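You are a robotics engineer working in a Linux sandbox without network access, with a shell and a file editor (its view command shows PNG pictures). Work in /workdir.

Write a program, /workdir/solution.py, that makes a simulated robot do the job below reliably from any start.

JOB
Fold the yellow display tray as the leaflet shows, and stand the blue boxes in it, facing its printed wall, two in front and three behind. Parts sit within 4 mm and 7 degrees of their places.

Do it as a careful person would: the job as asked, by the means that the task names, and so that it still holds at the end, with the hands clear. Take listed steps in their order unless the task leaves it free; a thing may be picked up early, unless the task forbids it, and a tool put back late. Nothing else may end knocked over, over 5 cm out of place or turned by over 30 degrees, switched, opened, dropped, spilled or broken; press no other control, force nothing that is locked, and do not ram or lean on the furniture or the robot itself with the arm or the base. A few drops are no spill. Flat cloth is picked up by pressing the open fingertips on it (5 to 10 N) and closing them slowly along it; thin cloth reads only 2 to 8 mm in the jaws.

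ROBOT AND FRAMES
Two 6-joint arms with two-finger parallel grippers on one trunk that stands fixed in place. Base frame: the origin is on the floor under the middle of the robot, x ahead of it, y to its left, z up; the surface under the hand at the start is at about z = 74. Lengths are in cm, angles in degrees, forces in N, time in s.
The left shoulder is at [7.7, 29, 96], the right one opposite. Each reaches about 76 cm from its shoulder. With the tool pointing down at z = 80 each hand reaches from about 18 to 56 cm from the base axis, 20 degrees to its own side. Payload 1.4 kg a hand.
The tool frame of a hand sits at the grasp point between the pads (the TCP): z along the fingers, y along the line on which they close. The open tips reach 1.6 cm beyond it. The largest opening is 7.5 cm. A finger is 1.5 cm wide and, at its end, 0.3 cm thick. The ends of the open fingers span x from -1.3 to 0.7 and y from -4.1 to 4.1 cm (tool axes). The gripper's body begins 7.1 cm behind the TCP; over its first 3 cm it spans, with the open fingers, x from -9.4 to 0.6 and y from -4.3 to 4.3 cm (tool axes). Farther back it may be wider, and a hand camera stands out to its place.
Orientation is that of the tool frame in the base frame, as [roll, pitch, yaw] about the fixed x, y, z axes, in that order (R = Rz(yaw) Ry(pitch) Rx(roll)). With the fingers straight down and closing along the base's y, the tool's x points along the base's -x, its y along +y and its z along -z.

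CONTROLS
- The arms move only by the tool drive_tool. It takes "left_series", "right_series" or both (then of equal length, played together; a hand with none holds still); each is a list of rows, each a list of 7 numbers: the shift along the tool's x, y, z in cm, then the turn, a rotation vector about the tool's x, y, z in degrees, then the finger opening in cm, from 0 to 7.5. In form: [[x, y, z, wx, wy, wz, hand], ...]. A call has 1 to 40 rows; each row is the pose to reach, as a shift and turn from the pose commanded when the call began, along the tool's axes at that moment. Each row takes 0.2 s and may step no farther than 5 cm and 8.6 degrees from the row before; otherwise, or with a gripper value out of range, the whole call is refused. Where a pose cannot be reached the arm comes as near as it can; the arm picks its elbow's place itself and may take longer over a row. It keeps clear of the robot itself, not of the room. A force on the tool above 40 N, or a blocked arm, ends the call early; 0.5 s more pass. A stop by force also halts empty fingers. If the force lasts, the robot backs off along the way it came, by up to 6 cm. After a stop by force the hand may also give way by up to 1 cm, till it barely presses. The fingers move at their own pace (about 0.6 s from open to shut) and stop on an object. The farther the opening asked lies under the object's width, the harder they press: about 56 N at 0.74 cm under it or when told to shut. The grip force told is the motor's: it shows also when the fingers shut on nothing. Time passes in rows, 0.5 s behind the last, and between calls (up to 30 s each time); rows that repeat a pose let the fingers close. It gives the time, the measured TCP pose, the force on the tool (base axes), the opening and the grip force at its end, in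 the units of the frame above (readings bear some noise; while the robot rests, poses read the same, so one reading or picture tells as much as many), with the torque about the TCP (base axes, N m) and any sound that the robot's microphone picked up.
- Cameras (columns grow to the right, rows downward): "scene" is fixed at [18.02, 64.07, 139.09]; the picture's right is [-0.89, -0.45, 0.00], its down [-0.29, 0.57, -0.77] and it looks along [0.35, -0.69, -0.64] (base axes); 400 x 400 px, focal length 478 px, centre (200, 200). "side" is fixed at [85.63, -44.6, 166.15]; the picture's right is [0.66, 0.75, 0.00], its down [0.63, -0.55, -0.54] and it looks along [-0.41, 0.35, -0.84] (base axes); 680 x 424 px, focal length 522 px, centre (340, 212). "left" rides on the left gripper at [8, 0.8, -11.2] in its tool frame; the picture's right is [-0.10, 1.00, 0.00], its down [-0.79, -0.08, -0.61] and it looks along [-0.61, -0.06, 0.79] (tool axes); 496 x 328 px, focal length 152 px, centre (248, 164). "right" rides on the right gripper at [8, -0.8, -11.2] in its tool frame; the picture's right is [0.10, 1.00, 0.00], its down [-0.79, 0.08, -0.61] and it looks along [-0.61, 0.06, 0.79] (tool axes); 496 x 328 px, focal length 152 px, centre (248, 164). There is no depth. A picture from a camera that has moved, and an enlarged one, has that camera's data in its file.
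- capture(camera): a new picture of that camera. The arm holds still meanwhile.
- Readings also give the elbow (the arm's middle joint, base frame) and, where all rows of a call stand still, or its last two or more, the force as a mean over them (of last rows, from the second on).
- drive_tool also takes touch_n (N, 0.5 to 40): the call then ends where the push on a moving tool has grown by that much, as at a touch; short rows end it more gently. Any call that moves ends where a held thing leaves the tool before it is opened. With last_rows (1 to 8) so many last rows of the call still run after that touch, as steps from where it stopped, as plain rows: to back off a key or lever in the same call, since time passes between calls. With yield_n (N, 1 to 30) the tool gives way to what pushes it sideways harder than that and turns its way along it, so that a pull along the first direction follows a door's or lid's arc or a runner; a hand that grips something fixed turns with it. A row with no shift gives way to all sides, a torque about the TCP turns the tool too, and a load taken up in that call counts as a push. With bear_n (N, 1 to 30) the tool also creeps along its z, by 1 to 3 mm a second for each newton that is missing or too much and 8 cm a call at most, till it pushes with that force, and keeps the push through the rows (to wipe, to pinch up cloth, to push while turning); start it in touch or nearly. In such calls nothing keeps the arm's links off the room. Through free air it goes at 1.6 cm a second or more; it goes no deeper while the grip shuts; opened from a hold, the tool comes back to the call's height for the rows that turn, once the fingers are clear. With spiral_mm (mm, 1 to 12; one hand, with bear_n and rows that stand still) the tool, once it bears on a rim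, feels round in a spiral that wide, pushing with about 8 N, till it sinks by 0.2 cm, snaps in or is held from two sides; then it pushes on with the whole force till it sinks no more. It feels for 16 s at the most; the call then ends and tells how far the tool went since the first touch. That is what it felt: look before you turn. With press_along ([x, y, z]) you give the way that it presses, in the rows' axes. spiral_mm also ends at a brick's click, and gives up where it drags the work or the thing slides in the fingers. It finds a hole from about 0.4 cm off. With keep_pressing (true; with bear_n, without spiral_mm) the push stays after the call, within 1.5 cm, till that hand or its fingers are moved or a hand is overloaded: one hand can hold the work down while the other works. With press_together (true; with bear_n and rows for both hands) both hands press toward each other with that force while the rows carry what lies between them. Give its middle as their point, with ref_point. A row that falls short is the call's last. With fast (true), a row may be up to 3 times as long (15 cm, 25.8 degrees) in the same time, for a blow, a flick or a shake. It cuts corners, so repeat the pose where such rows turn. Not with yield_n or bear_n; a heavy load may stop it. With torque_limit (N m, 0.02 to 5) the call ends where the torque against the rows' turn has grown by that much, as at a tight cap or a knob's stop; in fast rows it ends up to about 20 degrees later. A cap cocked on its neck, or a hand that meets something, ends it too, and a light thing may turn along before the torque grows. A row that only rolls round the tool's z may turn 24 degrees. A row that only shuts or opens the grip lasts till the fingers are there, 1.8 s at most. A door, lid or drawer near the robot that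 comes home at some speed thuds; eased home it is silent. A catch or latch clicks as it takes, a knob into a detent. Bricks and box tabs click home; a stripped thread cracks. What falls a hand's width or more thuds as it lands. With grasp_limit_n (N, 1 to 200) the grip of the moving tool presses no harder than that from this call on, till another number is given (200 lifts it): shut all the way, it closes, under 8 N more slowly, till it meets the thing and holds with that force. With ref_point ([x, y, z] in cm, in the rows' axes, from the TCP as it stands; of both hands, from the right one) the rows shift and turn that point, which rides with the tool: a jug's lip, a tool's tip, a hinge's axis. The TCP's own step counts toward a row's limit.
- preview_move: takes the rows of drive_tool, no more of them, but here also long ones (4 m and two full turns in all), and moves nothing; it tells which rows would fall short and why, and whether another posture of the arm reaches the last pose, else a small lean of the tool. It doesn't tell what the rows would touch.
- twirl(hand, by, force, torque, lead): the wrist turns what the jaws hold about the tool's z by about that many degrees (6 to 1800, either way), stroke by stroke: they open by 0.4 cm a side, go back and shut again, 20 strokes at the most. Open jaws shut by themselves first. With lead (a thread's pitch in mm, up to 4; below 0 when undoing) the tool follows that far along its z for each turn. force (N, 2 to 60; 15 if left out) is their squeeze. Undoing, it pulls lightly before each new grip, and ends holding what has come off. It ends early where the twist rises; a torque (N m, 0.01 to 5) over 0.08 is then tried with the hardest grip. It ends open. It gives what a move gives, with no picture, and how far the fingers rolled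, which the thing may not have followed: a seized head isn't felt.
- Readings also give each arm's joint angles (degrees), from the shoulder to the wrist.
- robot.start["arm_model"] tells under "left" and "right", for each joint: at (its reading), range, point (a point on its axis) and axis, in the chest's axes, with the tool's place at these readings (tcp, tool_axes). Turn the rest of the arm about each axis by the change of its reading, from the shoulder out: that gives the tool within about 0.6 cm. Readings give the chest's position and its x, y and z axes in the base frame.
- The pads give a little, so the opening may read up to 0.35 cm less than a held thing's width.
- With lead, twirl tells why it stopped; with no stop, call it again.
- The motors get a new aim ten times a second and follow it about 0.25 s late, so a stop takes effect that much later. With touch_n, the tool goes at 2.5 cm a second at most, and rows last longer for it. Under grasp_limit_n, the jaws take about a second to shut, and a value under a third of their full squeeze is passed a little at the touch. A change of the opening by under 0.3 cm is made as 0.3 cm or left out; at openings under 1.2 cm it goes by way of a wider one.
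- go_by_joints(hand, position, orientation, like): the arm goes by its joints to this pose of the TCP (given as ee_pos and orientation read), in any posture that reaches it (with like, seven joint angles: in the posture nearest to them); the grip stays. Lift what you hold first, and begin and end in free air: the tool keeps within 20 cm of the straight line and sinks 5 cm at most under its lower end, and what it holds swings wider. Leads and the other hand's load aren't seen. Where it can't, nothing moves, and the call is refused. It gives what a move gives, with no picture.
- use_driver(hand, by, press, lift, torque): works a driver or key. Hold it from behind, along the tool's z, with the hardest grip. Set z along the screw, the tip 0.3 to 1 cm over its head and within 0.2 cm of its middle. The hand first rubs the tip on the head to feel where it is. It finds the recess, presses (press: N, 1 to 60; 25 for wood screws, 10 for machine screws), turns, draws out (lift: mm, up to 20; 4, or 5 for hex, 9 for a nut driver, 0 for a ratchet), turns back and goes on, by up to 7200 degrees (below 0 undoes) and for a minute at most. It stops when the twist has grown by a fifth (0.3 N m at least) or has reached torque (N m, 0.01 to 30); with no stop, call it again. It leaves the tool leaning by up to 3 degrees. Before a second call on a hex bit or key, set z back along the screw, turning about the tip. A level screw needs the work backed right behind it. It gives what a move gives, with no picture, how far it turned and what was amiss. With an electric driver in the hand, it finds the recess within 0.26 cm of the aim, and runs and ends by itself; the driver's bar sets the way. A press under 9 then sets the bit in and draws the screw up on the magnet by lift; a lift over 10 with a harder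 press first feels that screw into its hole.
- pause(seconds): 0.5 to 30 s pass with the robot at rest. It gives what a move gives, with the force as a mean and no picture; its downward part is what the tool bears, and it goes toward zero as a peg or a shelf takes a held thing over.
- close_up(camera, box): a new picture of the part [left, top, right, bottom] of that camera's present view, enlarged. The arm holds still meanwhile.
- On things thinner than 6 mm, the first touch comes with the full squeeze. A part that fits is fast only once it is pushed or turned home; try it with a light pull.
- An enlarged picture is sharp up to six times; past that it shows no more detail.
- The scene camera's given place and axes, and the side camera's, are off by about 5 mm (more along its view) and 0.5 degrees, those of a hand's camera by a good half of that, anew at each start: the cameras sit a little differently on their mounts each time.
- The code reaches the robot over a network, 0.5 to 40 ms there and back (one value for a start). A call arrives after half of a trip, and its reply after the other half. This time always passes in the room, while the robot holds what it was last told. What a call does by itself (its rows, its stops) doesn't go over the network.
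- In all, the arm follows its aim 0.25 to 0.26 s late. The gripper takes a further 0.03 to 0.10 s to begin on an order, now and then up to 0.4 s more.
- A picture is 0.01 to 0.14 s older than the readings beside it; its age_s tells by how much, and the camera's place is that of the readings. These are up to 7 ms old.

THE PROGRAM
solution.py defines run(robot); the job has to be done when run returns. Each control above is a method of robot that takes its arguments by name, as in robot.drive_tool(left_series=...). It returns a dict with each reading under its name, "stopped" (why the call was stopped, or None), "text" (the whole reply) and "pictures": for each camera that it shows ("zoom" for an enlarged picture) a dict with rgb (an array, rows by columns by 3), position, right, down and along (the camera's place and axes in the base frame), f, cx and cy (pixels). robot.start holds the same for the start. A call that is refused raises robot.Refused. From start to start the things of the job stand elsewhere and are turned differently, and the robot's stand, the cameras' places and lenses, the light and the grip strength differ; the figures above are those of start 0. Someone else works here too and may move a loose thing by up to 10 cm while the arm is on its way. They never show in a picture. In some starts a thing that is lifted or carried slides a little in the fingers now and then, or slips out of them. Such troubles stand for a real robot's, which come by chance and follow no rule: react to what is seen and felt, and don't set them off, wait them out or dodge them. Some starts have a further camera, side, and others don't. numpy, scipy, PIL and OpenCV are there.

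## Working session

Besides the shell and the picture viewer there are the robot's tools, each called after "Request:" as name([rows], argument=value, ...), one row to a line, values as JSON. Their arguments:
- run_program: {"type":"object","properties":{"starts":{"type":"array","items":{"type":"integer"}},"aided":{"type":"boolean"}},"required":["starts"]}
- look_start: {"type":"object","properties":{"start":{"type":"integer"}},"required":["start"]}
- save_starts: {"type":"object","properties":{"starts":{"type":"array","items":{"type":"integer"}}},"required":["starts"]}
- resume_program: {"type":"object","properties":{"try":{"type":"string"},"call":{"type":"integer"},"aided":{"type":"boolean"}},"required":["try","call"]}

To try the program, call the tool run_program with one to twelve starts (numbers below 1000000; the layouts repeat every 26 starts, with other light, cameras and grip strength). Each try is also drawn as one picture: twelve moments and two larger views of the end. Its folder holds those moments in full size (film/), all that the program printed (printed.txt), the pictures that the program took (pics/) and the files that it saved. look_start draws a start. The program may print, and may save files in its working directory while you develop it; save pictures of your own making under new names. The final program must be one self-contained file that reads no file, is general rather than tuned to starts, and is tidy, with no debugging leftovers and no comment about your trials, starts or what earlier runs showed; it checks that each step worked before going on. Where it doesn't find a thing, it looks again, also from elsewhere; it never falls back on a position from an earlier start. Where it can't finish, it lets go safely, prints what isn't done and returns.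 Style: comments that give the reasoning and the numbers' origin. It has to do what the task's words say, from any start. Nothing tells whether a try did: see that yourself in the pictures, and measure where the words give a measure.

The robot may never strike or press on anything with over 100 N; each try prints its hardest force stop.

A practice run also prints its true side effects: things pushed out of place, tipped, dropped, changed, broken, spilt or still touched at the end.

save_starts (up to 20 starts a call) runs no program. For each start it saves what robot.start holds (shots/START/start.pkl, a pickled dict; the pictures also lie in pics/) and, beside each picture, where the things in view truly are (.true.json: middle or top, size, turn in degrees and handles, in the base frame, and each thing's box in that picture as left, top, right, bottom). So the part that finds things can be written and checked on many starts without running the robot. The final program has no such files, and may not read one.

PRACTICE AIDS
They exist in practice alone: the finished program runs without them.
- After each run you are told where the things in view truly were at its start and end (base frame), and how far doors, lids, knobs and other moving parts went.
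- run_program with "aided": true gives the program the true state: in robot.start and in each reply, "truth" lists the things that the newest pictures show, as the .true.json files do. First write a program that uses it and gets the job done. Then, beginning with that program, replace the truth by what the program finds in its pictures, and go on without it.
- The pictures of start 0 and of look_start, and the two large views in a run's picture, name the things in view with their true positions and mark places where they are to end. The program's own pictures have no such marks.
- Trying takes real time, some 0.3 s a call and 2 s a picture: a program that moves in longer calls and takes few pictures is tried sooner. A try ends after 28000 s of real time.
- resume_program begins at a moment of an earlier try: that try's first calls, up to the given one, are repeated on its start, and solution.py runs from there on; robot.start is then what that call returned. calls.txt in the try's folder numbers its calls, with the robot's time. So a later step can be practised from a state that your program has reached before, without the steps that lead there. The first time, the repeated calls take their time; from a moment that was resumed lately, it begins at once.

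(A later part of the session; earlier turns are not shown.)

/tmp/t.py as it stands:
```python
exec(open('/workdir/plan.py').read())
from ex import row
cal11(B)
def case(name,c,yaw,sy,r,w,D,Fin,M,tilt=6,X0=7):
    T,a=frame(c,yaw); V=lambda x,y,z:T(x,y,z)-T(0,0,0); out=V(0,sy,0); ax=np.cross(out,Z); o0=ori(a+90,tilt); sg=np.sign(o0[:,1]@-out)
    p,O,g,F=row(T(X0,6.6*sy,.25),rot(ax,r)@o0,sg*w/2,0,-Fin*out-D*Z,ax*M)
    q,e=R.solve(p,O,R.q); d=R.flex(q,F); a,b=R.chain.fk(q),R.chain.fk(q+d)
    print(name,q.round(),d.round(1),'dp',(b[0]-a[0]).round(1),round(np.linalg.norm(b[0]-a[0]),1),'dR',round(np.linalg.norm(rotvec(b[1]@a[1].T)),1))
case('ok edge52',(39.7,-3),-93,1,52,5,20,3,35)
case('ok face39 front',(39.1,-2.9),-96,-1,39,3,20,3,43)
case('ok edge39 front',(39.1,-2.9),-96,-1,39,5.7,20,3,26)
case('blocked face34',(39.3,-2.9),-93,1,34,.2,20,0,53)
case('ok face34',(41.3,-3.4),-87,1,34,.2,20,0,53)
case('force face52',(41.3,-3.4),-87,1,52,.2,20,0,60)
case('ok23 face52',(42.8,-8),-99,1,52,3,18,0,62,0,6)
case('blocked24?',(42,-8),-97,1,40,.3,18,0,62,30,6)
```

```bash
cd /workdir && cat prog/p1.py
```

```text
"""Fold the yellow display tray as the leaflet shows and stand the five blue boxes in it.

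The arms first calibrate themselves on the flat blank, whose outline is known. They set the
boxes aside, slide the blank to where both wrists can roll over it, and follow the leaflet:
long walls, ears, end walls, inner walls till the tabs click, three boxes behind, two in front.
Each step begins with a fresh look, is checked by sight, touch or sound, and is done again
where it fell short.

Units are cm, degrees and N. In the tray's own frame X runs along its length to the robot's
right, Y away from the robot and Z up from the table; sx and sy (+1 or -1) name its sides.
"""
import contextlib
import copy
import itertools
import re
from collections import namedtuple

import cv2
import numpy as np
from scipy.optimize import least_squares
from scipy.spatial.distance import cdist
from scipy.spatial.transform import Rotation

X, Y, Z = np.eye(3)
SIDES = (1, -1)
TABLE_Z = 74.0
STAND = (15.7, 86.0)  # x and z of the front edge of the beam that bears the arms (preview_move)

# The blank, measured in rectified pictures.
CARD = 0.25                      # thickness
WALL_Y, WALL = 6.9, 5.37         # a long wall's crease, and its height
EAR_X = 11.0                     # an ear's crease
END_X = (11.3, 16.65, 17.35)     # the creases of an end: outer wall, its top, inner wall
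END_TIP = 22.5                   # the inner wall's free edge
RIM = WALL + CARD                # the closed tray's height

BOX = np.array([5.4, 3.6, 8.2])
# The leaflet's view from above, in its order: the row at the back, then the one in front.
PLACES = [(6.65, 3.05), (0, 3.05), (-6.65, 3.05), (3.33, -3.05), (-3.33, -3.05)]


class Trouble(Exception):
    """A step did not go as planned."""


# ---------------------------------------------------------------- geometry

def rot(axis, angle):
    x, y, z = np.asarray(axis, float) / np.linalg.norm(axis)
    k, t = np.array([[0, -z, y], [z, 0, -x], [-y, x, 0]]), np.radians(angle)
    return np.eye(3) + np.sin(t) * k + (1 - np.cos(t)) * k @ k


def from_rotvec(vector):
    return Rotation.from_rotvec(vector, degrees=True).as_matrix()


def rotvec(R):
    return Rotation.from_matrix(R).as_rotvec(degrees=True)


def sin(angle):
    return np.sin(np.radians(angle))


def cos(angle):
    return np.cos(np.radians(angle))


def wrap(angle, period=360.0):
    return (angle + period / 2) % period - period / 2


def turn_between(axis, a, b):
    """The turn about a unit axis that takes a toward b."""
    return np.degrees(np.arctan2(np.linalg.det([axis, a, b]), a @ b - (a @ axis) * (b @ axis)))


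def facing(heading, tilt=0.0, roll=0.0):
    """Tool axes with the fingers down and the jaws across the heading. The camera looks along
    the heading; tilt swings the tips that way, and roll swings them to its left."""
    return rot(Z, heading) @ rot(X, roll) @ rot(Y, -tilt) @ np.diag([-1.0, 1.0, -1.0])


# ---------------------------------------------------------------- the arms

TIP = np.array([0.1, 0.0, 1.6])  # the point between the fingers' ends, from the TCP


class Pose(namedtuple("Pose", "p R gap load", defaults=(0.0, np.zeros(6)))):
    """Where the fingertips are to be, the opening, and the force and moment (N cm) that they
    are to exert there."""

    def raised(self, by):
        return self._replace(p=self.p + by * Z)

    def toward(self, other, t):
        return Pose(self.p + t * (other.p - self.p),
                    from_rotvec(t * rotvec(other.R @ self.R.T)) @ self.R,
                    other.gap, self.load + t * (other.load - self.load))


class Chain:
    """An arm's kinematics up to the fingertips, from robot.start["arm_model"]."""

    JOINTS = [0, 1, 3, 4, 5, 6]  # the model's third joint is fixed

    def __init__(self, model, chest):
        self.q0 = np.array(model["at"])[self.JOINTS]
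        self.limits = np.array(model["range"])[self.JOINTS]
        self.points = np.array(model["point"])[self.JOINTS] + chest
        self.axes = np.array(model["axis"])[self.JOINTS]
        self.axes /= np.linalg.norm(self.axes, axis=1)[:, None]
        self.R = Rotation.from_matrix(np.array(model["tool_axes"]).T).as_matrix()
        self.tip = np.array(model["tcp"]) + chest + self.R @ TIP

    def forward(self, q):
        """The tips' place, the tool's axes, and a point on and the direction of each joint."""
        R, t, points, axes = np.eye(3), np.zeros(3), [], []
        turns = from_rotvec(self.axes * (q - self.q0)[:, None])
        for point, axis, turn in zip(self.points, self.axes, turns):
            points.append(R @ point + t)
            axes.append(R @ axis)
            t = t + R @ (point - turn @ point)
            R = R @ turn
        return R @ self.tip + t, R @ self.R, np.array(points), np.array(axes)

    def estimate(self, p, R):
        """Joint angles in closed form: joints two to four are parallel, the last two cross."""
        a, c, n = self.axes, self.points, self.axes[1]
        D = R @ self.R.T
        wrist0 = c[5] + a[5] * (a[5] @ (c[4] - c[5]))
        wrist = p + D @ (wrist0 - self.tip) - c[0]
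        d0 = turn_between(a[0], wrist0 - c[0], wrist)
        D, wrist = rot(a[0], -d0) @ D, c[0] + rot(a[0], -d0) @ wrist
        now = turn_between(a[4], n, a[5])
        d4 = np.sign(now) * np.degrees(np.arccos(np.clip(n @ D @ a[5], -1, 1))) - now
        pitch = turn_between(n, rot(a[4], d4) @ a[5], D @ a[5])
        d5 = turn_between(a[5], a[4], rot(a[4], -d4) @ rot(n, -pitch) @ D @ a[4])
        upper, fore = c[2] - c[1], c[3] - c[2]
        span = wrist - rot(n, pitch) @ (wrist0 - c[3]) - c[1]
        bent = (span @ span - upper @ upper - fore @ fore) / (
            2 * np.linalg.norm(upper) * np.linalg.norm(fore))
        now = turn_between(n, upper, fore)
        d2 = np.sign(now) * np.degrees(np.arccos(np.clip(bent, -1, 1))) - now
        d1 = turn_between(n, upper + rot(n, d2) @ fore, span)
        d3 = pitch - d1 - d2
        return wrap(self.q0 + [d0, d1, d2 * np.sign(n @ a[2]), d3 * np.sign(n @ a[3]), d4, d5])

    def inverse(self, p, R):
        """Joint angles, and the degrees left to the nearest stop (below 0: out of reach)."""
        q = self.estimate(p, R)
        for _ in range(6):
            p1, R1, points, axes = self.forward(q)
            miss = np.r_[p - p1, 20 * np.radians(rotvec(R @ R1.T))]  # 20 cm: the hand's length
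            if not 0.01 < np.linalg.norm(miss) < 2:
                break
            J = np.vstack([np.cross(axes, p1 - points).T, 20 * axes.T])
            q = q + np.degrees(np.linalg.solve(J.T @ J + np.eye(6), J.T @ miss))
        room = min((q - self.limits[:, 0]).min(), (self.limits[:, 1] - q).min())
        return q, room if np.linalg.norm(miss) < 0.1 else -1.0


def hand_balls(pose):
    """Balls (x, y, z, radius) that cover the fingers, the gripper and its camera."""
    finger = [(0.1, 1.1, 0.5), (-0.2, 0, 0.7), (-0.5, -1.5, 1), (-0.6, -3.3, 1.2),
              (-2.2, -3.6, 1), (-0.9, -5.5, 1.5), (-3.5, -5.7, 1.5), (-6, -6.6, 1.2)]
    balls = [(x, s * (pose.gap + r) / 2, z, r) for s in SIDES for x, z, r in finger]
    balls += [(x, y, -8.6, 1.9) for x in (-7.9, -5.5, -3.2, -0.9) for y in (-2.9, 0, 2.9)]
    balls += [(-4.3, 0, z, 3.2) for z in (-12, -14.5, -17)] + [(-8.3, 0, -11.3, 2.2)]
    balls += [(x, 0, -12.3, 1) for x in (0, 2, 4, 6)] + [(8.3, 0, -11.7, 2)]
    balls = np.array(balls)
    return np.c_[(balls[:, :3] - TIP) @ pose.R.T + pose.p, balls[:, 3]]


def clearance(a, b):
    """The least distance between two sets of balls."""
    apart = np.linalg.norm(a[:, None, :3] - b[None, :, :3], axis=2)
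    return (apart - a[:, None, 3] - b[None, :, 3]).min()


def off_stand(pose):
    balls = hand_balls(pose)
    return (np.linalg.norm(np.maximum(balls[:, ::2] - STAND, 0), axis=1) - balls[:, 3]).min()


class Arm:
    """One arm: what it reads, how that differs from the truth, and what it was last told."""

    # Measured on the arms, joint by joint: how far friction leaves the reading behind the
    # command, and play the link behind the reading (degrees); the sag under the hand's weight
    # that the reading misses (degrees a cm of lever); and the stiffness (N cm a radian).
    FRICTION = np.array([0.2, 0.7, 0.6, 0.5, 0.35, 0.35])
    PLAY = np.array([0.165, 0.03, 0, 0.035, 0.083, 0])
    SAG = np.array([0, 0.022, 0, 0.056, 0.085, 0])
    STIFFNESS = np.array([8000.0, 8000, 8000, 1000, 1000, 1000])
    MIDDLE = np.array([45.0, 0.0, TABLE_Z])  # the stand's lean is reckoned about this point

    def __init__(self, name, start):
        self.name = name
        self.sx = 1 if name == "right" else -1
        self.chain = Chain(start["arm_model"][name], np.array(start["chest position"]))
        # Joint offsets (6), the stand's shift and lean (3 + 3), the camera's on its mount (3 + 3).
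        self.errors = np.zeros(18)
        self.sense = np.zeros(6)  # the way that each joint last moved
        self.trim = np.zeros(6)   # what Body.settle added to the command; it fades with motion
        self.read(start)
        self.restart(self.reading._replace(gap=float(np.clip(self.width, 0, 7.5))))

    def read(self, reply):
        R = Rotation.from_euler("xyz", reply[self.name + "_orientation"], degrees=True).as_matrix()
        self.width = reply[self.name + "_grip_width"]
        self.reading = Pose(np.array(reply[self.name + "_ee_pos"]) + R @ TIP, R, self.width)
        q = np.array(reply[self.name + "_joint angles"])[Chain.JOINTS]
        self.rounding = self.reading.p - self.chain.forward(q)[0]
        self.q = q - self.PLAY * self.sense

    def restart(self, sent):
        """Go on from where the arm is, after a call that ended at this commanded pose."""
        self.sent, self.aim, self.aim_q = sent, self.now._replace(gap=sent.gap), self.q
        self.trim *= 0

    def sag(self, q):
        p, R, points, axes = self.chain.forward(q)
        weight_at = p + R @ [-3.5, 0, -15]
        return self.SAG * (np.cross(Z, weight_at - points) * axes).sum(1)

    def pose_at(self, q, rounding=0.0):
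        """Where the fingertips truly are at these joint readings."""
        q = q + self.errors[:6]
        p, R = self.chain.forward(q + self.sag(q))[:2]
        lean = from_rotvec(self.errors[9:12])
        return Pose(self.MIDDLE + lean @ (p - self.MIDDLE) + self.errors[6:9] + rounding, lean @ R)

    @property
    def now(self):
        return self.pose_at(self.q, self.rounding)._replace(gap=self.width)

    @property
    def holds_box(self):
        return self.width > self.sent.gap + 3

    def solve(self, pose):
        """The joint readings for a true pose, and their room as Chain.inverse gives it."""
        back = from_rotvec(self.errors[9:12]).T
        p = self.MIDDLE + back @ (pose.p - self.errors[6:9] - self.MIDDLE)
        q, room = self.chain.inverse(p, back @ pose.R)
        q = q - self.sag(q) - self.errors[:6]
        limits = self.chain.limits
        return q, min(room, (q - limits[:, 0]).min(), (limits[:, 1] - q).min())

    def reaches(self, *poses, room=4.0):
        return all(self.solve(pose)[1] >= room and off_stand(pose) > 2.0 for pose in poses)

    def command(self, q, pose):
        """What to tell the soft joints so that they get to q and exert the pose's load."""
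        self.sense = np.clip(self.sense + (q - self.aim_q) / 0.1, -1, 1)
        self.trim *= np.exp(-np.abs(q - self.aim_q).max() / 10)
        self.aim, self.aim_q = pose, q
        p, _, points, axes = self.chain.forward(q + self.errors[:6])
        torques = np.cross(axes, p - points) @ pose.load[:3] + axes @ pose.load[3:]
        lead = (self.FRICTION + self.PLAY) * self.sense + np.degrees(torques / self.STIFFNESS)
        return Pose(*self.chain.forward(q + lead + self.trim)[:2], pose.gap)

    def balls(self, q, gap):
        """Balls that cover the hand, the wrist, the forearm and the upper arm."""
        _, _, c, axes = self.chain.forward(q + self.errors[:6])
        c = c + self.errors[6:9]
        links = [[*(c[4] + 1.5 * np.sign(axes[4] @ (c[4] - c[3])) * axes[4]), 3.7],
                 [*(c[3] + c[4]) / 2, 3.5]]
        links += [[*(c[3] + t * (c[2] - c[3])), 4.2] for t in np.linspace(0, 1, 8)]
        links += [[*(c[1] + t * (c[2] - c[1])), 4.8] for t in np.linspace(0, 1, 7)]
        return np.vstack([hand_balls(self.pose_at(q)._replace(gap=gap)), links])


class Body:
    """Both arms, moved in true coordinates."""

    def __init__(self, robot):
        self.robot = robot
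        self.arms = {1: Arm("right", robot.start), -1: Arm("left", robot.start)}
        self.heard = ""

    def take(self, reply):
        for arm in self.arms.values():
            if arm.name + "_ee_pos" in reply:
                arm.read(reply)
        self.heard += str(reply.get("heard") or "")
        return reply

    def move(self, paths, step=1.0, turn=5.0, grip=None):
        """Lead each arm of paths through its poses, by at most step cm, turn degrees and
        2 N a row. Nothing moves unless all of it is in reach and the arms stay apart."""
        arms = list(paths)
        rows = [[arm.aim for arm in arms]]
        for goals in zip(*paths.values()):
            pairs = list(zip(rows[-1], goals))
            count = max(max(np.linalg.norm(b.p - a.p) / step,
                            np.linalg.norm(rotvec(b.R @ a.R.T)) / turn,
                            np.linalg.norm((b.load - a.load) / [2, 2, 2, 30, 30, 30]))
                        for a, b in pairs)
            count = max(1, int(np.ceil(count - 1e-6)))
            rows += [[a.toward(b, k / count) for a, b in pairs] for k in range(1, count + 1)]
        balls = {arm: arm.balls(arm.aim_q, arm.aim.gap) for arm in self.arms.values()}
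        plan, least = [], min(0.3, clearance(*balls.values()) - 0.3)
        for row in rows[1:]:
            solved = [arm.solve(pose) for arm, pose in zip(arms, row)]
            if min(room for _, room in solved) < 0:
                raise Trouble("a pose is out of reach")
            plan.append([(arm, q, pose) for arm, (q, _), pose in zip(arms, solved, row)])
            balls.update({arm: arm.balls(q, pose.gap) for arm, q, pose in plan[-1]})
            if clearance(*balls.values()) < least:
                raise Trouble("the arms would meet")
        self.send(arms, [[arm.command(q, pose) for arm, q, pose in row] for row in plan], grip)

    def send(self, arms, rows, grip):
        """Play commanded poses, cut to drive_tool's limits of 5 cm, 8.6 degrees and 40 rows."""
        while rows:
            fine = [[arm.sent for arm in arms]]
            for row in rows:
                pairs = list(zip(fine[-1], row))
                count = 1 + int(max(max(np.linalg.norm(b.p - a.p) / 4.6,
                                        np.linalg.norm(rotvec(b.R @ a.R.T)) / 8.4)
                                    for a, b in pairs))
                fine += [[a.toward(b, k / count) for a, b in pairs] for k in range(1, count + 1)]
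            rows = fine[1:]
            # A call's turn stays below half a circle, where a rotation vector would flip.
            batch = list(itertools.takewhile(
                lambda row: all(np.linalg.norm(rotvec(arm.sent.R.T @ pose.R)) < 150
                                for arm, pose in zip(arms, row)), rows[:40]))
            call = {} if grip is None else {"grasp_limit_n": grip}
            with_box = any(arm.holds_box for arm in arms)
            for arm, poses in zip(arms, zip(*batch)):
                p0, R0 = arm.sent[:2]
                call[arm.name + "_series"] = [
                    [float(v) for v in (*(R0.T @ (p - R @ TIP - p0) + TIP), *rotvec(R0.T @ R), gap)]
                    for p, R, gap, _ in poses]
                arm.sent = poses[-1]
            reply = self.take(self.robot.drive_tool(**call))
            why, short = reply.get("stopped"), re.search(r"out of reach.*?row (\d+)", reply["text"])
            if not (why or short):
                rows = rows[len(batch):]
                continue
            if not why:  # back off a little, or the robot would refuse the next move too
                *done, last = batch[:int(short[1])]
                for arm, pose in zip(arms, last):
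                    arm.sent = pose
                self.send(arms, done[:-5:-1], None)
                for arm in arms:
                    arm.restart(arm.sent)
                raise Trouble("the robot fell short of a pose")
            # A stop makes both hands' measured poses their commanded ones.
            idle = [arm for arm in self.arms.values() if arm not in arms]
            held = [arm.sent for arm in idle]
            arms = arms + idle
            for arm in arms:
                arm.sent = arm.reading._replace(gap=arm.sent.gap)
            if with_box or "left the tool" not in why:
                for arm in arms:
                    arm.restart(arm.sent)
                raise Trouble(why)
            # Card that slides in the jaws ends a call too. Go on from that row, and give the
            # other hand its push back.
            rows = [row + held for row in rows[int(re.search(r"row (\d+)", why)[1]) - 1:]]

    def settle(self, arm, within, lever=np.zeros(3)):
        """Friction leaves the hand some millimetres off its aim: trim the command till the tips, or
        a point at this lever from them, are within so many cm. A joint that has to turn back gets
        only part of the lead that its friction needs, so that it creeps up and does not hunt."""
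        for _ in range(7):
            now = arm.now
            miss = arm.aim.p - now.p + (arm.aim.R - now.R) @ lever
            if not within < np.abs(miss).max() < 1.2:
                return
            change = arm.solve(now._replace(p=now.p + miss))[0] - arm.solve(now)[0]
            back = change * arm.sense < -0.05 - arm.PLAY
            arm.sense[back] *= -1
            arm.trim += 0.9 * change - 0.9 * arm.FRICTION * arm.sense * back
            self.move({arm: [arm.aim]})

    def travel(self, goals, step=4.0):
        """Take empty hands through the air by the joints, so that no wrist winds past its stop,
        and never below the straight way's height. The last rows let the arm come to rest."""
        ends = {arm: arm.solve(goal) for arm, goal in goals.items()}
        if min(room for _, room in ends.values()) < 0:
            raise Trouble("a pose is out of reach")
        count = 1 + int(max(max(np.abs(q - arm.aim_q).max() / 7,
                                np.linalg.norm(goals[arm].p - arm.aim.p) / (0.85 * step))
                            for arm, (q, _) in ends.items()))
        paths = {arm: [] for arm in goals}
        for arm, goal in goals.items():
            for t in np.arange(1, count) / count:
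                pose = arm.pose_at(arm.aim_q + t * (ends[arm][0] - arm.aim_q))._replace(gap=goal.gap)
                level = pose.raised(max(0, arm.aim.toward(goal, t).p[2] - pose.p[2]))
                paths[arm].append(level if arm.reaches(level, room=0) else pose)
            paths[arm] += [goal] * 3
        self.move(paths, step, 8.0, grip=40)

    def look(self, arm):
        picture = self.take(self.robot.capture(camera=arm.name))["pictures"][arm.name]
        return View(picture, self, arm)
```

```bash
cd /workdir && cat prog/p3.py; cat t.py
```

```text
# ---------------------------------------------------------------- the bench

# Where the tray is folded: near enough for the wrists to roll over both long walls, far enough
# for the hand cameras to stay off the robot's stand.
HOME = np.array([36.5, -1.5, -94.0])
# What the hands sweep below a box's height while they fold, in the tray's frame.
ELBOW_ROOM = [strip(-24, 15.5, 24, 15.5), strip(-36, 7.5, 36, 7.5) + 4 * Y]
OVER_BOXES = TABLE_Z + 11.5  # fingertips this high pass over everything on the table

# Views for the right hand, mirrored for the left: x, distance from the middle, z, heading,
# tilt, roll. They move every joint widely, and the first three cover that side of the table.
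LOOKS = [(36, 28, 92, 20, 0, 0), (49, 29, 91, 0, 15, 0), (47, 16, 88, 85, 5, -10),
         (44, 8, 86, 90, 10, -30), (40, 10, 93, 15, 10, 0), (37, 6, 86, 0, 32, 0),
         (40, 2, 86, -40, 10, 10), (39, 10, 86, 0, 5, 30), (40, 16, 86, 0, 8, -15)]


def distance_map(mask):
    """Each cell's distance from the nearest cell of a mask on the table's map."""
    return CELL * cv2.distanceTransform((mask == 0).astype(np.uint8), cv2.DIST_L2, 5)


def footprint(parts):
    return fill(MAP.shape, [cells(part) for part in parts]) > 0


class Bench:
    """What is known of the table, the tray and the boxes, and the looks that keep it true."""

    def __init__(self, robot):
        self.body = Body(robot)
        self.arms = self.body.arms
        self.tray = Tray([*MAP.mean((0, 1))[:2], -90])
        self.boxes = []
        self.open = np.zeros(MAP.shape[:2], bool)  # where bare table or the flat blank was seen

    def rise(self, *arms):
        """Take the push off, then go straight up. A loaded arm is a bent spring: let go of what
        it leans on, it would strike the table."""
        self.body.move({arm: [arm.now._replace(gap=arm.aim.gap)] for arm in arms})
        paths = {}
        for arm in arms:
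            up = arm.aim.raised(max(0, OVER_BOXES - arm.aim.p[2]))
            inward = (arm.chain.points[0] - up.p) * [1, 1, 0]
            ways = [up._replace(p=up.p + share * inward) for share in (0, 0.05, 0.1, -0.05, 0.2)]
            way = next((pose for pose in ways if arm.reaches(pose, room=0.5)), up)
            paths[arm] = [arm.aim.toward(up, 0.2), way]
        self.body.move(paths, step=2.0)

    def park(self, *arms):
        goals = {arm: Pose(np.array([30.0, -38 * arm.sx, 92]), facing(0)) for arm in arms}
        goals = {arm: goal for arm, goal in goals.items() if np.linalg.norm(arm.aim.p - goal.p) > 2}
        low = [arm for arm in goals if arm.aim.p[2] < OVER_BOXES - 0.5]
        if low:
            self.rise(*low)
        if goals:
            self.body.travel(goals)

    def reach_over(self, arm, pose):
        """Go to a pose in free air, with the other arm out of the way."""
        self.park(self.arms[-arm.sx])
        if arm.aim.p[2] < min(OVER_BOXES, pose.p[2]) - 1.5:
            self.rise(arm)
        self.body.travel({arm: pose})

    def tour(self, looks):
        views = []
        for sx, arm in self.arms.items():
            for x, out, z, heading, tilt, roll in looks:
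                pose = Pose(np.array([x, -sx * out, z], float), facing(sx * heading, tilt, sx * roll))
                if arm.reaches(pose):
                    self.reach_over(arm, pose)
                    views.append(self.body.look(arm))
        return views

    def survey(self):
        """Calibrate the arms on the blank, map the table and find the boxes."""
        self.park(*self.arms.values())
        for _ in range(3):  # the views disagree if the blank is moved meanwhile
            views = self.tour(LOOKS)
            self.tray = Tray([*MAP.mean((0, 1))[:2], -90])
            self.tray.search(views[1::3], np.arange(-90, 90, 5))
            if calibrate(self.body, views, self.tray):
                break
            for arm in self.arms.values():
                arm.errors = np.zeros(18)
        else:
            raise Trouble("the flat blank was not found")
        for arm in self.arms.values():
            arm.aim = arm.pose_at(arm.aim_q)
        green = sum(view.kind_at(view.pixels(MAP)) == GREEN for view in views) >= 2
        near = distance_map(np.pad(green | footprint(self.tray.parts()), 20)) < 7
        self.open = (distance_map(~near) >= 7)[20:-20, 20:-20]  # with what the boxes hide
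        self.open &= MAP[..., 0] > STAND[0]
        self.count_boxes(views)

    def count_boxes(self, views=None):
        """Find all five boxes; those that are still where they were keep what is known of them."""
        for looks in (LOOKS[:3], LOOKS[3:], LOOKS):
            views = views or self.tour(looks)
            self.see_tray(views[2::3])
            kept = [box for box in self.boxes if box not in self.packed and box.is_in(views)]
            if self.tray.closed:
                views.append(self.look_into_tray(self.arms[-1]))
                kept += standing_in(self.tray, views[-1])
                for view in views:
                    view.tray = self.tray
            self.boxes = kept + find_boxes(views, self.open, self.tray, kept, len(PLACES) - len(kept))
            if len(self.boxes) == len(PLACES):
                return
            views = None
        raise Trouble(f"only {len(self.boxes)} boxes were found")

    @property
    def packed(self):
        return [box for box in self.boxes if self.tray.covers(box.middle)]

    def see_tray(self, views, *change, whole_rim=False):
        """Follow the tray in these views, or else look for it from elsewhere. The boxes in it
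        hide some of it, and go where it goes."""
        tray, before, boxes = self.tray, Tray(self.tray.state), self.packed
        hidden = [box.corners(0.5) for box in boxes]
        if not tray.follow([view.without(hidden) for view in views], *change):
            if not tray.follow([view.without(hidden) for view in self.tour(LOOKS[2:5:2])], *change):
                raise Trouble("the tray was lost from sight")
        if whole_rim:
            views[0].origin = views[0].origin - tray.refine(views[0].without(hidden)) * Z
        for box in boxes:
            box.middle, box.R = tray.point(before.local(box.middle)), tray.R @ before.R.T @ box.R

    def look_into_tray(self, arm):
        """A view of the closed tray's whole rim. The boxes are measured against that, so that
        the camera's own errors cancel."""
        poses = (self.tray.pose(arm.sx, Pose(np.array([0, 2.3 - tilt / 17, 12]), facing(90, tilt), 7.5))
                 for tilt in range(0, 41, 5))
        self.reach_over(arm, next((pose for pose in poses if arm.reaches(pose)), arm.aim))
        view = self.body.look(arm)
        self.see_tray([view], whole_rim=True)
        return view

    def place(self, index):
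        return Box.resting(self.tray.point((*PLACES[index], 0)), self.tray.yaw, floor=CARD)


# ---------------------------------------------------------------- moving boxes

class Grasp(namedtuple("Grasp", "arm p R width")):
    """A hand's pose in a box's frame, and the box's width between the jaws."""

    def on(self, box, gap=0.0):
        return Pose(box.middle + box.R @ self.p, box.R @ self.R, gap)

    def holding(self, hand):
        R = hand.R @ self.R.T
        return Box(hand.p - R @ self.p, R)


class Porter:
    """Plans and makes the moves of boxes."""

    GRIP = 10.0   # N: holds the 110 g many times over and spares the carton
    WEIGHT = 1.1  # N

    def __init__(self, bench):
        self.bench, self.body = bench, bench.body

    def obstacles(self, box):
        others = [other.corners() for other in self.bench.boxes if other is not box]
        points = cloud(self.bench.tray.parts() + others)
        return points[points[:, 2] > TABLE_Z + 0.6]

    def opening(self, grasp, box):
        """In the tray the rows stand 2.5 cm apart, which leaves the fingers little room."""
        return min(7.5, grasp.width + (1.1 if self.bench.tray.covers(box.middle) else 2.2))

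    @staticmethod
    def has_room(arm, pose, obstacles):
        balls = hand_balls(pose)
        return ((balls[:, 2] - balls[:, 3]).min() > TABLE_Z + 0.2
                and arm.reaches(pose)
                and (cdist(balls[:, :3], obstacles).min(1) - balls[:, 3]).min() > 0.1)

    def grasps(self, box, obstacles):
        """The ways to take a box 1.8 cm under its top, the most upright first. Leaning the
        fingers about the jaws' line gains reach, and lets a fallen box be stood up."""
        found = []
        for tilt in (0, 15, 30, 42, 52) if box.standing else (60, 70, 90, 45, 30, 105, 120, 15, 135):
            for turn, arm in itertools.product((0, 180, 90, 270), self.bench.arms.values()):
                R = facing(turn, tilt)
                grasp = Grasp(arm, (BOX[2] / 2 - 1.8) * Z + R[:, 2], R, BOX[0 if turn % 180 else 1])
                pose = grasp.on(box, self.opening(grasp, box))
                if self.has_room(arm, pose, obstacles) and arm.reaches(self.over(pose)):
                    found.append(grasp)
        return found

    @staticmethod
    def over(pose):
        return pose.raised(max(4, OVER_BOXES - pose.p[2]))

    def route(self, grasp, box, goal, obstacles):
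        """The hand's poses from over a box to over its goal, as low as the way allows, or None."""
        arm, start, end = grasp.arm, grasp.on(box), grasp.on(goal)
        if not (self.has_room(arm, grasp.on(goal, self.opening(grasp, goal)), obstacles)
                and arm.reaches(self.over(end))):
            return None

        def heading(pose):  # counted from the arm's own direction, as the last joint's stops are
            radial = turn_between(Z, X, pose.p - arm.chain.points[0])
            return radial + wrap(turn_between(Z, Y, pose.R[:, 1]) - radial)

        turn = heading(end) - heading(start)
        unturned = end._replace(R=rot(Z, -turn) @ end.R)
        level = [start.toward(unturned, t) for t in np.linspace(0, 1, 13)]
        level = [pose._replace(R=rot(Z, turn * i / 12) @ pose.R, load=np.r_[self.WEIGHT * Z, 0, 0, 0])
                 for i, pose in enumerate(level)]

        def clear(pose, margin, slide):
            held = grasp.holding(pose)
            return (held.distance(obstacles + slide * Z).min() > margin
                    and held.corners()[:, 2].min() > TABLE_Z + 0.5 and self.has_room(arm, pose, obstacles))

        # Where the arm can, leave room for the box to slide down in the fingers. Go no higher than
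        # it takes to pass over the table, a wall or a box: one that slips out low stays upright.
        nudge = np.abs(goal.corners() - box.corners()).max() < 1.5
        for room in ((0.5, 0) if nudge else (1.4, 1.4), (1.2, 0)):
            lifts = sum(room) + 0.3 + np.array([0, RIM, CARD + BOX[2]])
            least = [next((lift for lift in lifts if clear(pose.raised(lift), *room)), lifts[-1])
                     for pose in level]
            way = [pose.raised(max(least[max(0, i - 1):i + 2])) for i, pose in enumerate(level)]
            if all(clear(pose, *room) for pose in way):
                return way
        return None

    def plan(self, box, goals):
        """The first of the goals that the box can be carried to, with the grasp for it."""
        obstacles = self.obstacles(box)
        grasps = self.grasps(box, obstacles)
        for goal in goals if grasps else ():
            for grasp in grasps:
                slim = grasp.width == BOX[1] and -grasp.R[2, 2] > cos(35)  # as the tray needs it
                if (slim or not self.bench.tray.covers(goal.middle)) and self.route(grasp, box, goal, obstacles):
                    return grasp, goal
        return None

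    def spots(self, box, keep_out):
        """Free spots on the table, the nearest first, and those last that would hinder folding."""
        bench = self.bench
        others = footprint([other.corners() for other in bench.boxes if other is not box])
        edge = distance_map(~bench.open)
        free = ((edge > 4.5) & (np.roll(edge, -10, 0) > 4.5)  # the hand overhangs toward the leaflet
                & (distance_map(others) > 6)
                & (distance_map(keep_out | footprint(bench.tray.parts())) > 4.2))
        hinders = distance_map(footprint([Tray(HOME).point(part) for part in ELBOW_ROOM])) < 6
        out = np.min([np.linalg.norm((MAP - arm.chain.points[0])[..., :2], axis=-1)
                      for arm in bench.arms.values()], 0)
        cost = (np.linalg.norm(MAP - box.middle, axis=-1) + 80 * hinders * (not bench.tray.locked[3])
                + 2 * np.abs(out - np.clip(out, 22, 47)))  # the span of an upright hand
        spots, cost = MAP[::3, ::3][free[::3, ::3]], cost[::3, ::3][free[::3, ::3]]
        return spots[np.argsort(cost)]

    def waiting_places(self, box, keep_out):
        """Places from which one hand can later take the box straight into the tray."""
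        obstacles = self.obstacles(box)
        for spot in self.spots(box, keep_out)[:400]:
            arm = self.bench.arms[1 if spot[1] < HOME[1] else -1]
            radial = turn_between(Z, X, spot - arm.chain.points[0])
            for heading in radial + arm.sx * np.array([0, 30, -30, 60, -60, 90]):
                hands = (Pose(spot + 5.5 * Z, facing(heading, tilt), 6) for tilt in (0, 15, 30))
                if any(self.has_room(arm, hand, obstacles) and arm.reaches(hand.raised(10.5), room=8)
                       for hand in hands):
                    yield Box.resting(spot, heading + 90 + 90 * arm.sx)

    def lying_places(self, box, keep_out):
        """Places near an arm, with the top pointing away, from which a fallen box can be stood up."""
        up = np.eye(3)[np.abs(box.R[2, :2]).argmax()]
        up *= np.sign(box.R[2] @ up)
        for spot, arm in itertools.product(self.spots(box, keep_out), self.bench.arms.values()):
            out = (spot - arm.chain.points[0]) * [1, 1, 0]
            if 27 < np.linalg.norm(out) < 39 and np.linalg.norm(spot - box.middle) > 4:
                yield Box.resting(spot, turn_between(Z, X, out), np.array([Z, np.cross(up, Z), up]))

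    def measure(self, box, view):
        """Update a box from a near view; returns whether it is there."""
        box.looks += 1
        view.tray = self.bench.tray if self.bench.tray.closed else None
        seen = box.measured([view], 1.2)
        named = box.standing and (seen.share > 0.4 and seen.by_name(view) or box.by_name(view))
        if not named and seen.share < 0.55:
            return False
        seen = named or (seen if box.standing else seen.by_print(view))
        box.middle, box.R, box.read = seen.middle, seen.R, seen.read
        return True

    def approach(self, box, goals):
        """Hover over a box until a look from there confirms the plan for it."""
        for _ in range(5):
            plan = self.plan(box, goals())
            if not plan:
                return None
            arm = plan[0].arm
            hover = self.over(plan[0].on(box, 7.5))
            self.bench.reach_over(arm, hover)
            before = Box(box.middle, box.R)
            if not self.measure(box, self.body.look(arm)):
                raise Trouble("a box is not where it was")
            if np.abs(box.corners() - before.corners()).max() < 1.0 and next(iter(goals()), None):
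                return plan
        raise Trouble("a box could not be measured")

    def lower(self, arm, pose):
        self.body.move({arm: [pose]})
        off = arm.now.p - pose.p
        if off[2] > 0.9 or np.linalg.norm(off[:2]) > 1.1:
            raise Trouble("something is in the hand's way")

    def carry(self, box, goals):
        """Take a box to the first of goals() that can be reached; returns whether there was one."""
        plan = self.approach(box, goals)
        way = plan and self.route(plan[0], box, plan[1], self.obstacles(box))
        if not way:
            return False
        grasp, goal = self.pick(plan[0], box), plan[1]
        arm, body = grasp.arm, self.body
        body.move({arm: way[:1]}, step=1.5)
        body.move({arm: way[1:] + way[-1:]}, step=2.5, turn=8.0)
        self.check_hold(grasp)
        try:
            self.put(grasp, goal)
        except Trouble:  # back to where it stood, which is the one place known to be free
            self.check_hold(grasp)
            body.move({arm: way[::-1]}, step=2.0, turn=8.0)
            raise
        box.middle, box.R = goal.middle, goal.R
        if box in self.bench.packed:
            box.placings += 1
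            self.inspect(arm)
        elif not self.measure(box, body.look(arm)):
            raise Trouble("a box did not stay where it was put")
        return True

    def pick(self, grasp, box):
        """Close the jaws on a box; returns the grasp as it came out."""
        arm, pose = grasp.arm, grasp.on(box, self.opening(grasp, box))
        self.body.move({arm: [pose.raised(3.8)] * 2}, step=2.0)
        self.body.settle(arm, 0.25)
        self.lower(arm, pose)
        self.body.move({arm: [pose._replace(gap=0.0)] * 6}, grip=self.GRIP)
        self.check_hold(grasp)
        hand = arm.now  # the jaws centre and square the box; the rest of their error stays in the hold
        off = pose.R @ ((hand.p - pose.p) @ pose.R * [1, 0, 1])
        return grasp._replace(p=grasp.p + off @ box.R, R=grasp.R @ rot(Y, rotvec(pose.R.T @ hand.R)[1]))

    def put(self, grasp, goal):
        """Set down a box that is held over its goal. It is let go just before it touches: pressed
        against the floor, it would jump aside."""
        arm, view, inside = grasp.arm, self.body.look(grasp.arm), self.bench.tray.covers(goal.middle)
        if inside and self.bench.tray.has_moved(view):
            raise Trouble("the tray is not where it was")
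        pose = self.as_held(grasp, view).on(goal)._replace(load=arm.aim.load)
        foot = (goal.middle * [1, 1, 0] + TABLE_Z * Z - pose.p) @ pose.R
        top = arm.aim.p[2] - pose.p[2]
        for height, within in ((top - 0.2, 0.3), (min(top - 0.2, 0.9), 0.15), (0.25, 0.08)):
            self.lower(arm, pose.raised(height))
            self.body.settle(arm, within if inside else 3 * within, foot)
        self.check_hold(grasp)
        opened = Pose(pose.p, pose.R, self.opening(grasp, goal))
        self.body.move({arm: [arm.aim._replace(gap=opened.gap)] * 3})
        self.body.move({arm: [opened.raised(3.5)] + [self.over(opened)._replace(gap=7.5)] * 3})

    def inspect(self, arm):
        view = self.bench.look_into_tray(arm)
        if not all([self.measure(box, view) for box in self.bench.packed]):
            raise Trouble("a box in the tray is not where it was")

    @staticmethod
    def check_hold(grasp):
        if not -0.6 < grasp.arm.width - grasp.width < 0.5:
            raise Trouble("a box is not in the jaws")

    @staticmethod
    def as_held(grasp, view):
        """The grasp as the name on the box's top shows it. The camera sees the top aslant, so
        that a box that has slid down seems to have moved back. Up to 0.3 cm of such a shift is
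        taken as the grasp's own error, the rest as a slide."""
        hand, box = view.hand, grasp.holding(view.hand)
        names = (box.moved(np.r_[-slide * Z, 0, 0, 0]).by_name(view) for slide in (0, 0.7, 1.4, 2.1))
        named = next(filter(None, names), None) if box.standing else None
        if not named:
            return grasp
        back, sight = np.cross(Z, hand.R[:, 1]), named.middle + BOX[2] / 2 * Z - view.origin
        slope = sight @ back / sight[2]
        shift = (named.middle - box.middle) @ (back - slope * Z)
        error = np.clip(shift, -0.6, 0.3) * (shift < 0.6)
        middle = box.middle + error * back - max(shift - error, 0) / slope * Z
        return grasp._replace(p=box.R.T @ (hand.p - middle))

    def set_aside(self, box, keep_out):
        if not (self.carry(box, lambda: self.waiting_places(box, keep_out))
                or not box.standing and self.carry(box, lambda: self.lying_places(box, keep_out))):
            raise Trouble("a box cannot be moved from where it is")

    def clear(self, keep_out):
        """Set aside every box that stands on these cells of the map."""
        for _ in range(2 * len(PLACES)):
            boxes = [box for box in self.bench.boxes if (footprint([box.corners()]) & keep_out).any()]
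            if not boxes:
                return
            self.set_aside(max(boxes, key=lambda box: (bool(self.grasps(box, self.obstacles(box))),
                                                       box.middle[0])), keep_out)
        raise Trouble("boxes remain in the way")


import pickle,time,sys
from dev import grid,truth,bright
for f in sorted(__import__('glob').glob('/workdir/prog/p[0-9].py')): exec(compile(open(f).read(),f,'exec'))
np.set_printoptions(precision=2,suppress=True,linewidth=190)
class Fake: pass
def load(s,run=62):
    st,L=pickle.load(open(f'/workdir/runs/{run:03d}_start{s}/log.pkl','rb')); r=Fake(); r.start=st; B=Body(r); V=[]
    for cam,rep,arms in L:
        for a in B.arms.values():
            q=arms[a.name][0]; a.sense=np.clip(a.sense+(q-a.q)*2,-1,1); a.reading=Pose(*arms[a.name][1]); a.width=a.reading.gap; a.rounding=a.reading.p-a.chain.forward(q)[0]; a.q=q-a.PLAY*a.sense
        V.append(View(rep['pictures'][cam],B,{'left':B.arms[-1],'right':B.arms[1]}.get(cam)))
    return B,V
PAL=np.array([[0,0,0],[200,200,200],[40,140,60],[240,200,0],[0,60,255]],np.uint8)
def draw(v,parts,im=None,S=1,col=(255,0,0)):
    if im is None: im=cv2.resize(bright(v.rgb,.8),None,fx=S,fy=S,interpolation=cv2.INTER_CUBIC)
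    for p in parts:
        if v.depth(p).min()>1: cv2.polylines(im,[cv2.convexHull(np.round(((v.pixels(p)+.5)*S-.5)*16).astype(np.int32))],True,col,1,cv2.LINE_AA,4)
    return im
def loadcal(s):
    B,V=load(s); E,st=pickle.load(open(f'runs/062_start{s}/cal.pkl','rb'))
    for a,e in zip(B.arms.values(),E): a.errors=e
    H=[v for v in V if v.arm]
    for v in H: v.place_camera()
    return B,H,Tray(st)
import glob
def rdir(r): return glob.glob(f'/workdir/runs/{r}*')[0]
def loadrun(r):
    VV,F,TR=pickle.load(open(rdir(r)+'/views.pkl','rb')); V=[]
    for d in VV:
        v=View.__new__(View); vars(v).update(d); v.tray=None; v.id=len(V); v.rgb=cv2.imdecode(d['rgb'],1).astype(np.float32); v.kind=cv2.imdecode(d['kind'],0)
        if v.hand: v.hand=Pose(*v.hand)
        V.append(v)
    return V,F,TR
_h=open('/workdir/hooks.py').read(); exec(_h[_h.index('def true_tray'):_h.index('def hook')])
def loadjob(r,n=-1):
    S=pickle.load(open(rdir(r)+'/states.pkl','rb'))[n]; f=Fake(); f.start=S['start']; f.Refused=KeyError
    J=Job(f); restore(J,S); return J
def trace(r,a,b,sides=(1,-1),box=False,cut='('):
    """fingertips in the true tray's frame (gauge taken from the first follow)"""
    V,F,TR=loadrun(r); J=loadjob(r); est=Tray((F[0]['state'] if F else J.bench.tray.state)[:3]); tru=Tray(true_tray(TR[0][4])[:3])
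    for n,t,stop,rep,T in TR:
        if a<=n<=b:
            st=true_tray(T); s=f'{n} {t:.0f} '+('' if box else fmt(st)[fmt(st).index(cut):])
            for sx in sides:
                arm=J.bench.arms[sx]; arm.sense*=0; arm.read(rep); p=tru.point(est.local(arm.now.p)); l=Tray(st[:3]).local(p)
                s+=f' | {l.round(2 if box else 1)} w{arm.width:.2f} F{np.round(rep[arm.name+"_wrist_force"]).astype(int)}'
                if box: x=min(true_boxes(T),key=lambda x:np.linalg.norm(x[0]-l)); s+=f' z-axis {(arm.now.R[:,2]@Tray(st[:3]).R)} box {x[0]} {x[1]} {x[2]}'
            print(s,(stop or '')[:40])
def show(r,ids,n=3,true=False):
    V,F,TR=loadrun(r); ims=[]
    for i in ids:
        f=[f for f in F if i in f['views']]
        ims.append(draw(V[i],Tray(f[-1]['after']).parts() if f else []))
    grid(ims,n)
def crop(v,parts,im,S,W=500,H=400):
    c=(v.pixels(np.vstack(parts)).clip(0,[495,327])); c=((c.min(0)+c.max(0))/2*S).astype(int); x=np.clip(c[0]-W//2,0,im.shape[1]-W); y=np.clip(c[1]-H//2,0,im.shape[0]-H); return im[y:y+H,x:x+W]
def showtrue(r,ids,S=2,kind=True):
    from t7 import full_truth
    V,F,TR=loadrun(r); FT=full_truth(V,TR); g=np.r_[(F[0]['state']-FT[0])[:3],np.zeros(12)]; A=[];B=[]
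    for i in ids:
        P=Tray(FT[i]+g).parts(); v=V[i]
        A.append(crop(v,P,draw(v,[] if kind else P,S=S),S)); B.append(crop(v,P,draw(v,P,cv2.resize(PAL[v.kind],None,fx=S,fy=S,interpolation=0),S),S))
    grid(A+B*kind,len(ids) if kind else 3)
fine_boxes=true_boxes
def edges(v,parts,box,S=3,colour=YELLOW,reach=4):
    l,t_,r,b=box; im=cv2.resize(bright(v.rgb,.8),None,fx=S,fy=S,interpolation=cv2.INTER_CUBIC)
    a,b_,tt,px,n=v.outline(parts,colour); m=v.edge_offsets(px,n,colour,np.full(len(px),reach))
    for p,nn,mm in zip(px,n,m):
        cv2.circle(im,tuple(np.round((p+.5)*S-.5).astype(int)),1,(255,0,0),-1)
        if not np.isnan(mm): cv2.circle(im,tuple(np.round((p+nn*mm+.5)*S-.5).astype(int)),1,(0,255,255),-1)
    return im[t_*S:b*S,l*S:r*S]
def true_box(v,tray,near=None):
    """true boxes in the program's gauge (tray = estimate of the tray in this view)"""
    B=[Box(tray.point(p),rot(Z,tray.yaw+yaw)) for p,yaw,tilt in true_boxes(v.truth)]
    return B if near is None else min(B,key=lambda b:np.linalg.norm(b.middle-near))
def tray_at(F,n): return Tray([f for f in F if f['n']<=n][-1]['after'])
def kinds(v,box,S):
    l,t_,r,b=box; return cv2.resize(PAL[v.kind[t_:b,l:r]],None,fx=S,fy=S,interpolation=0)
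```

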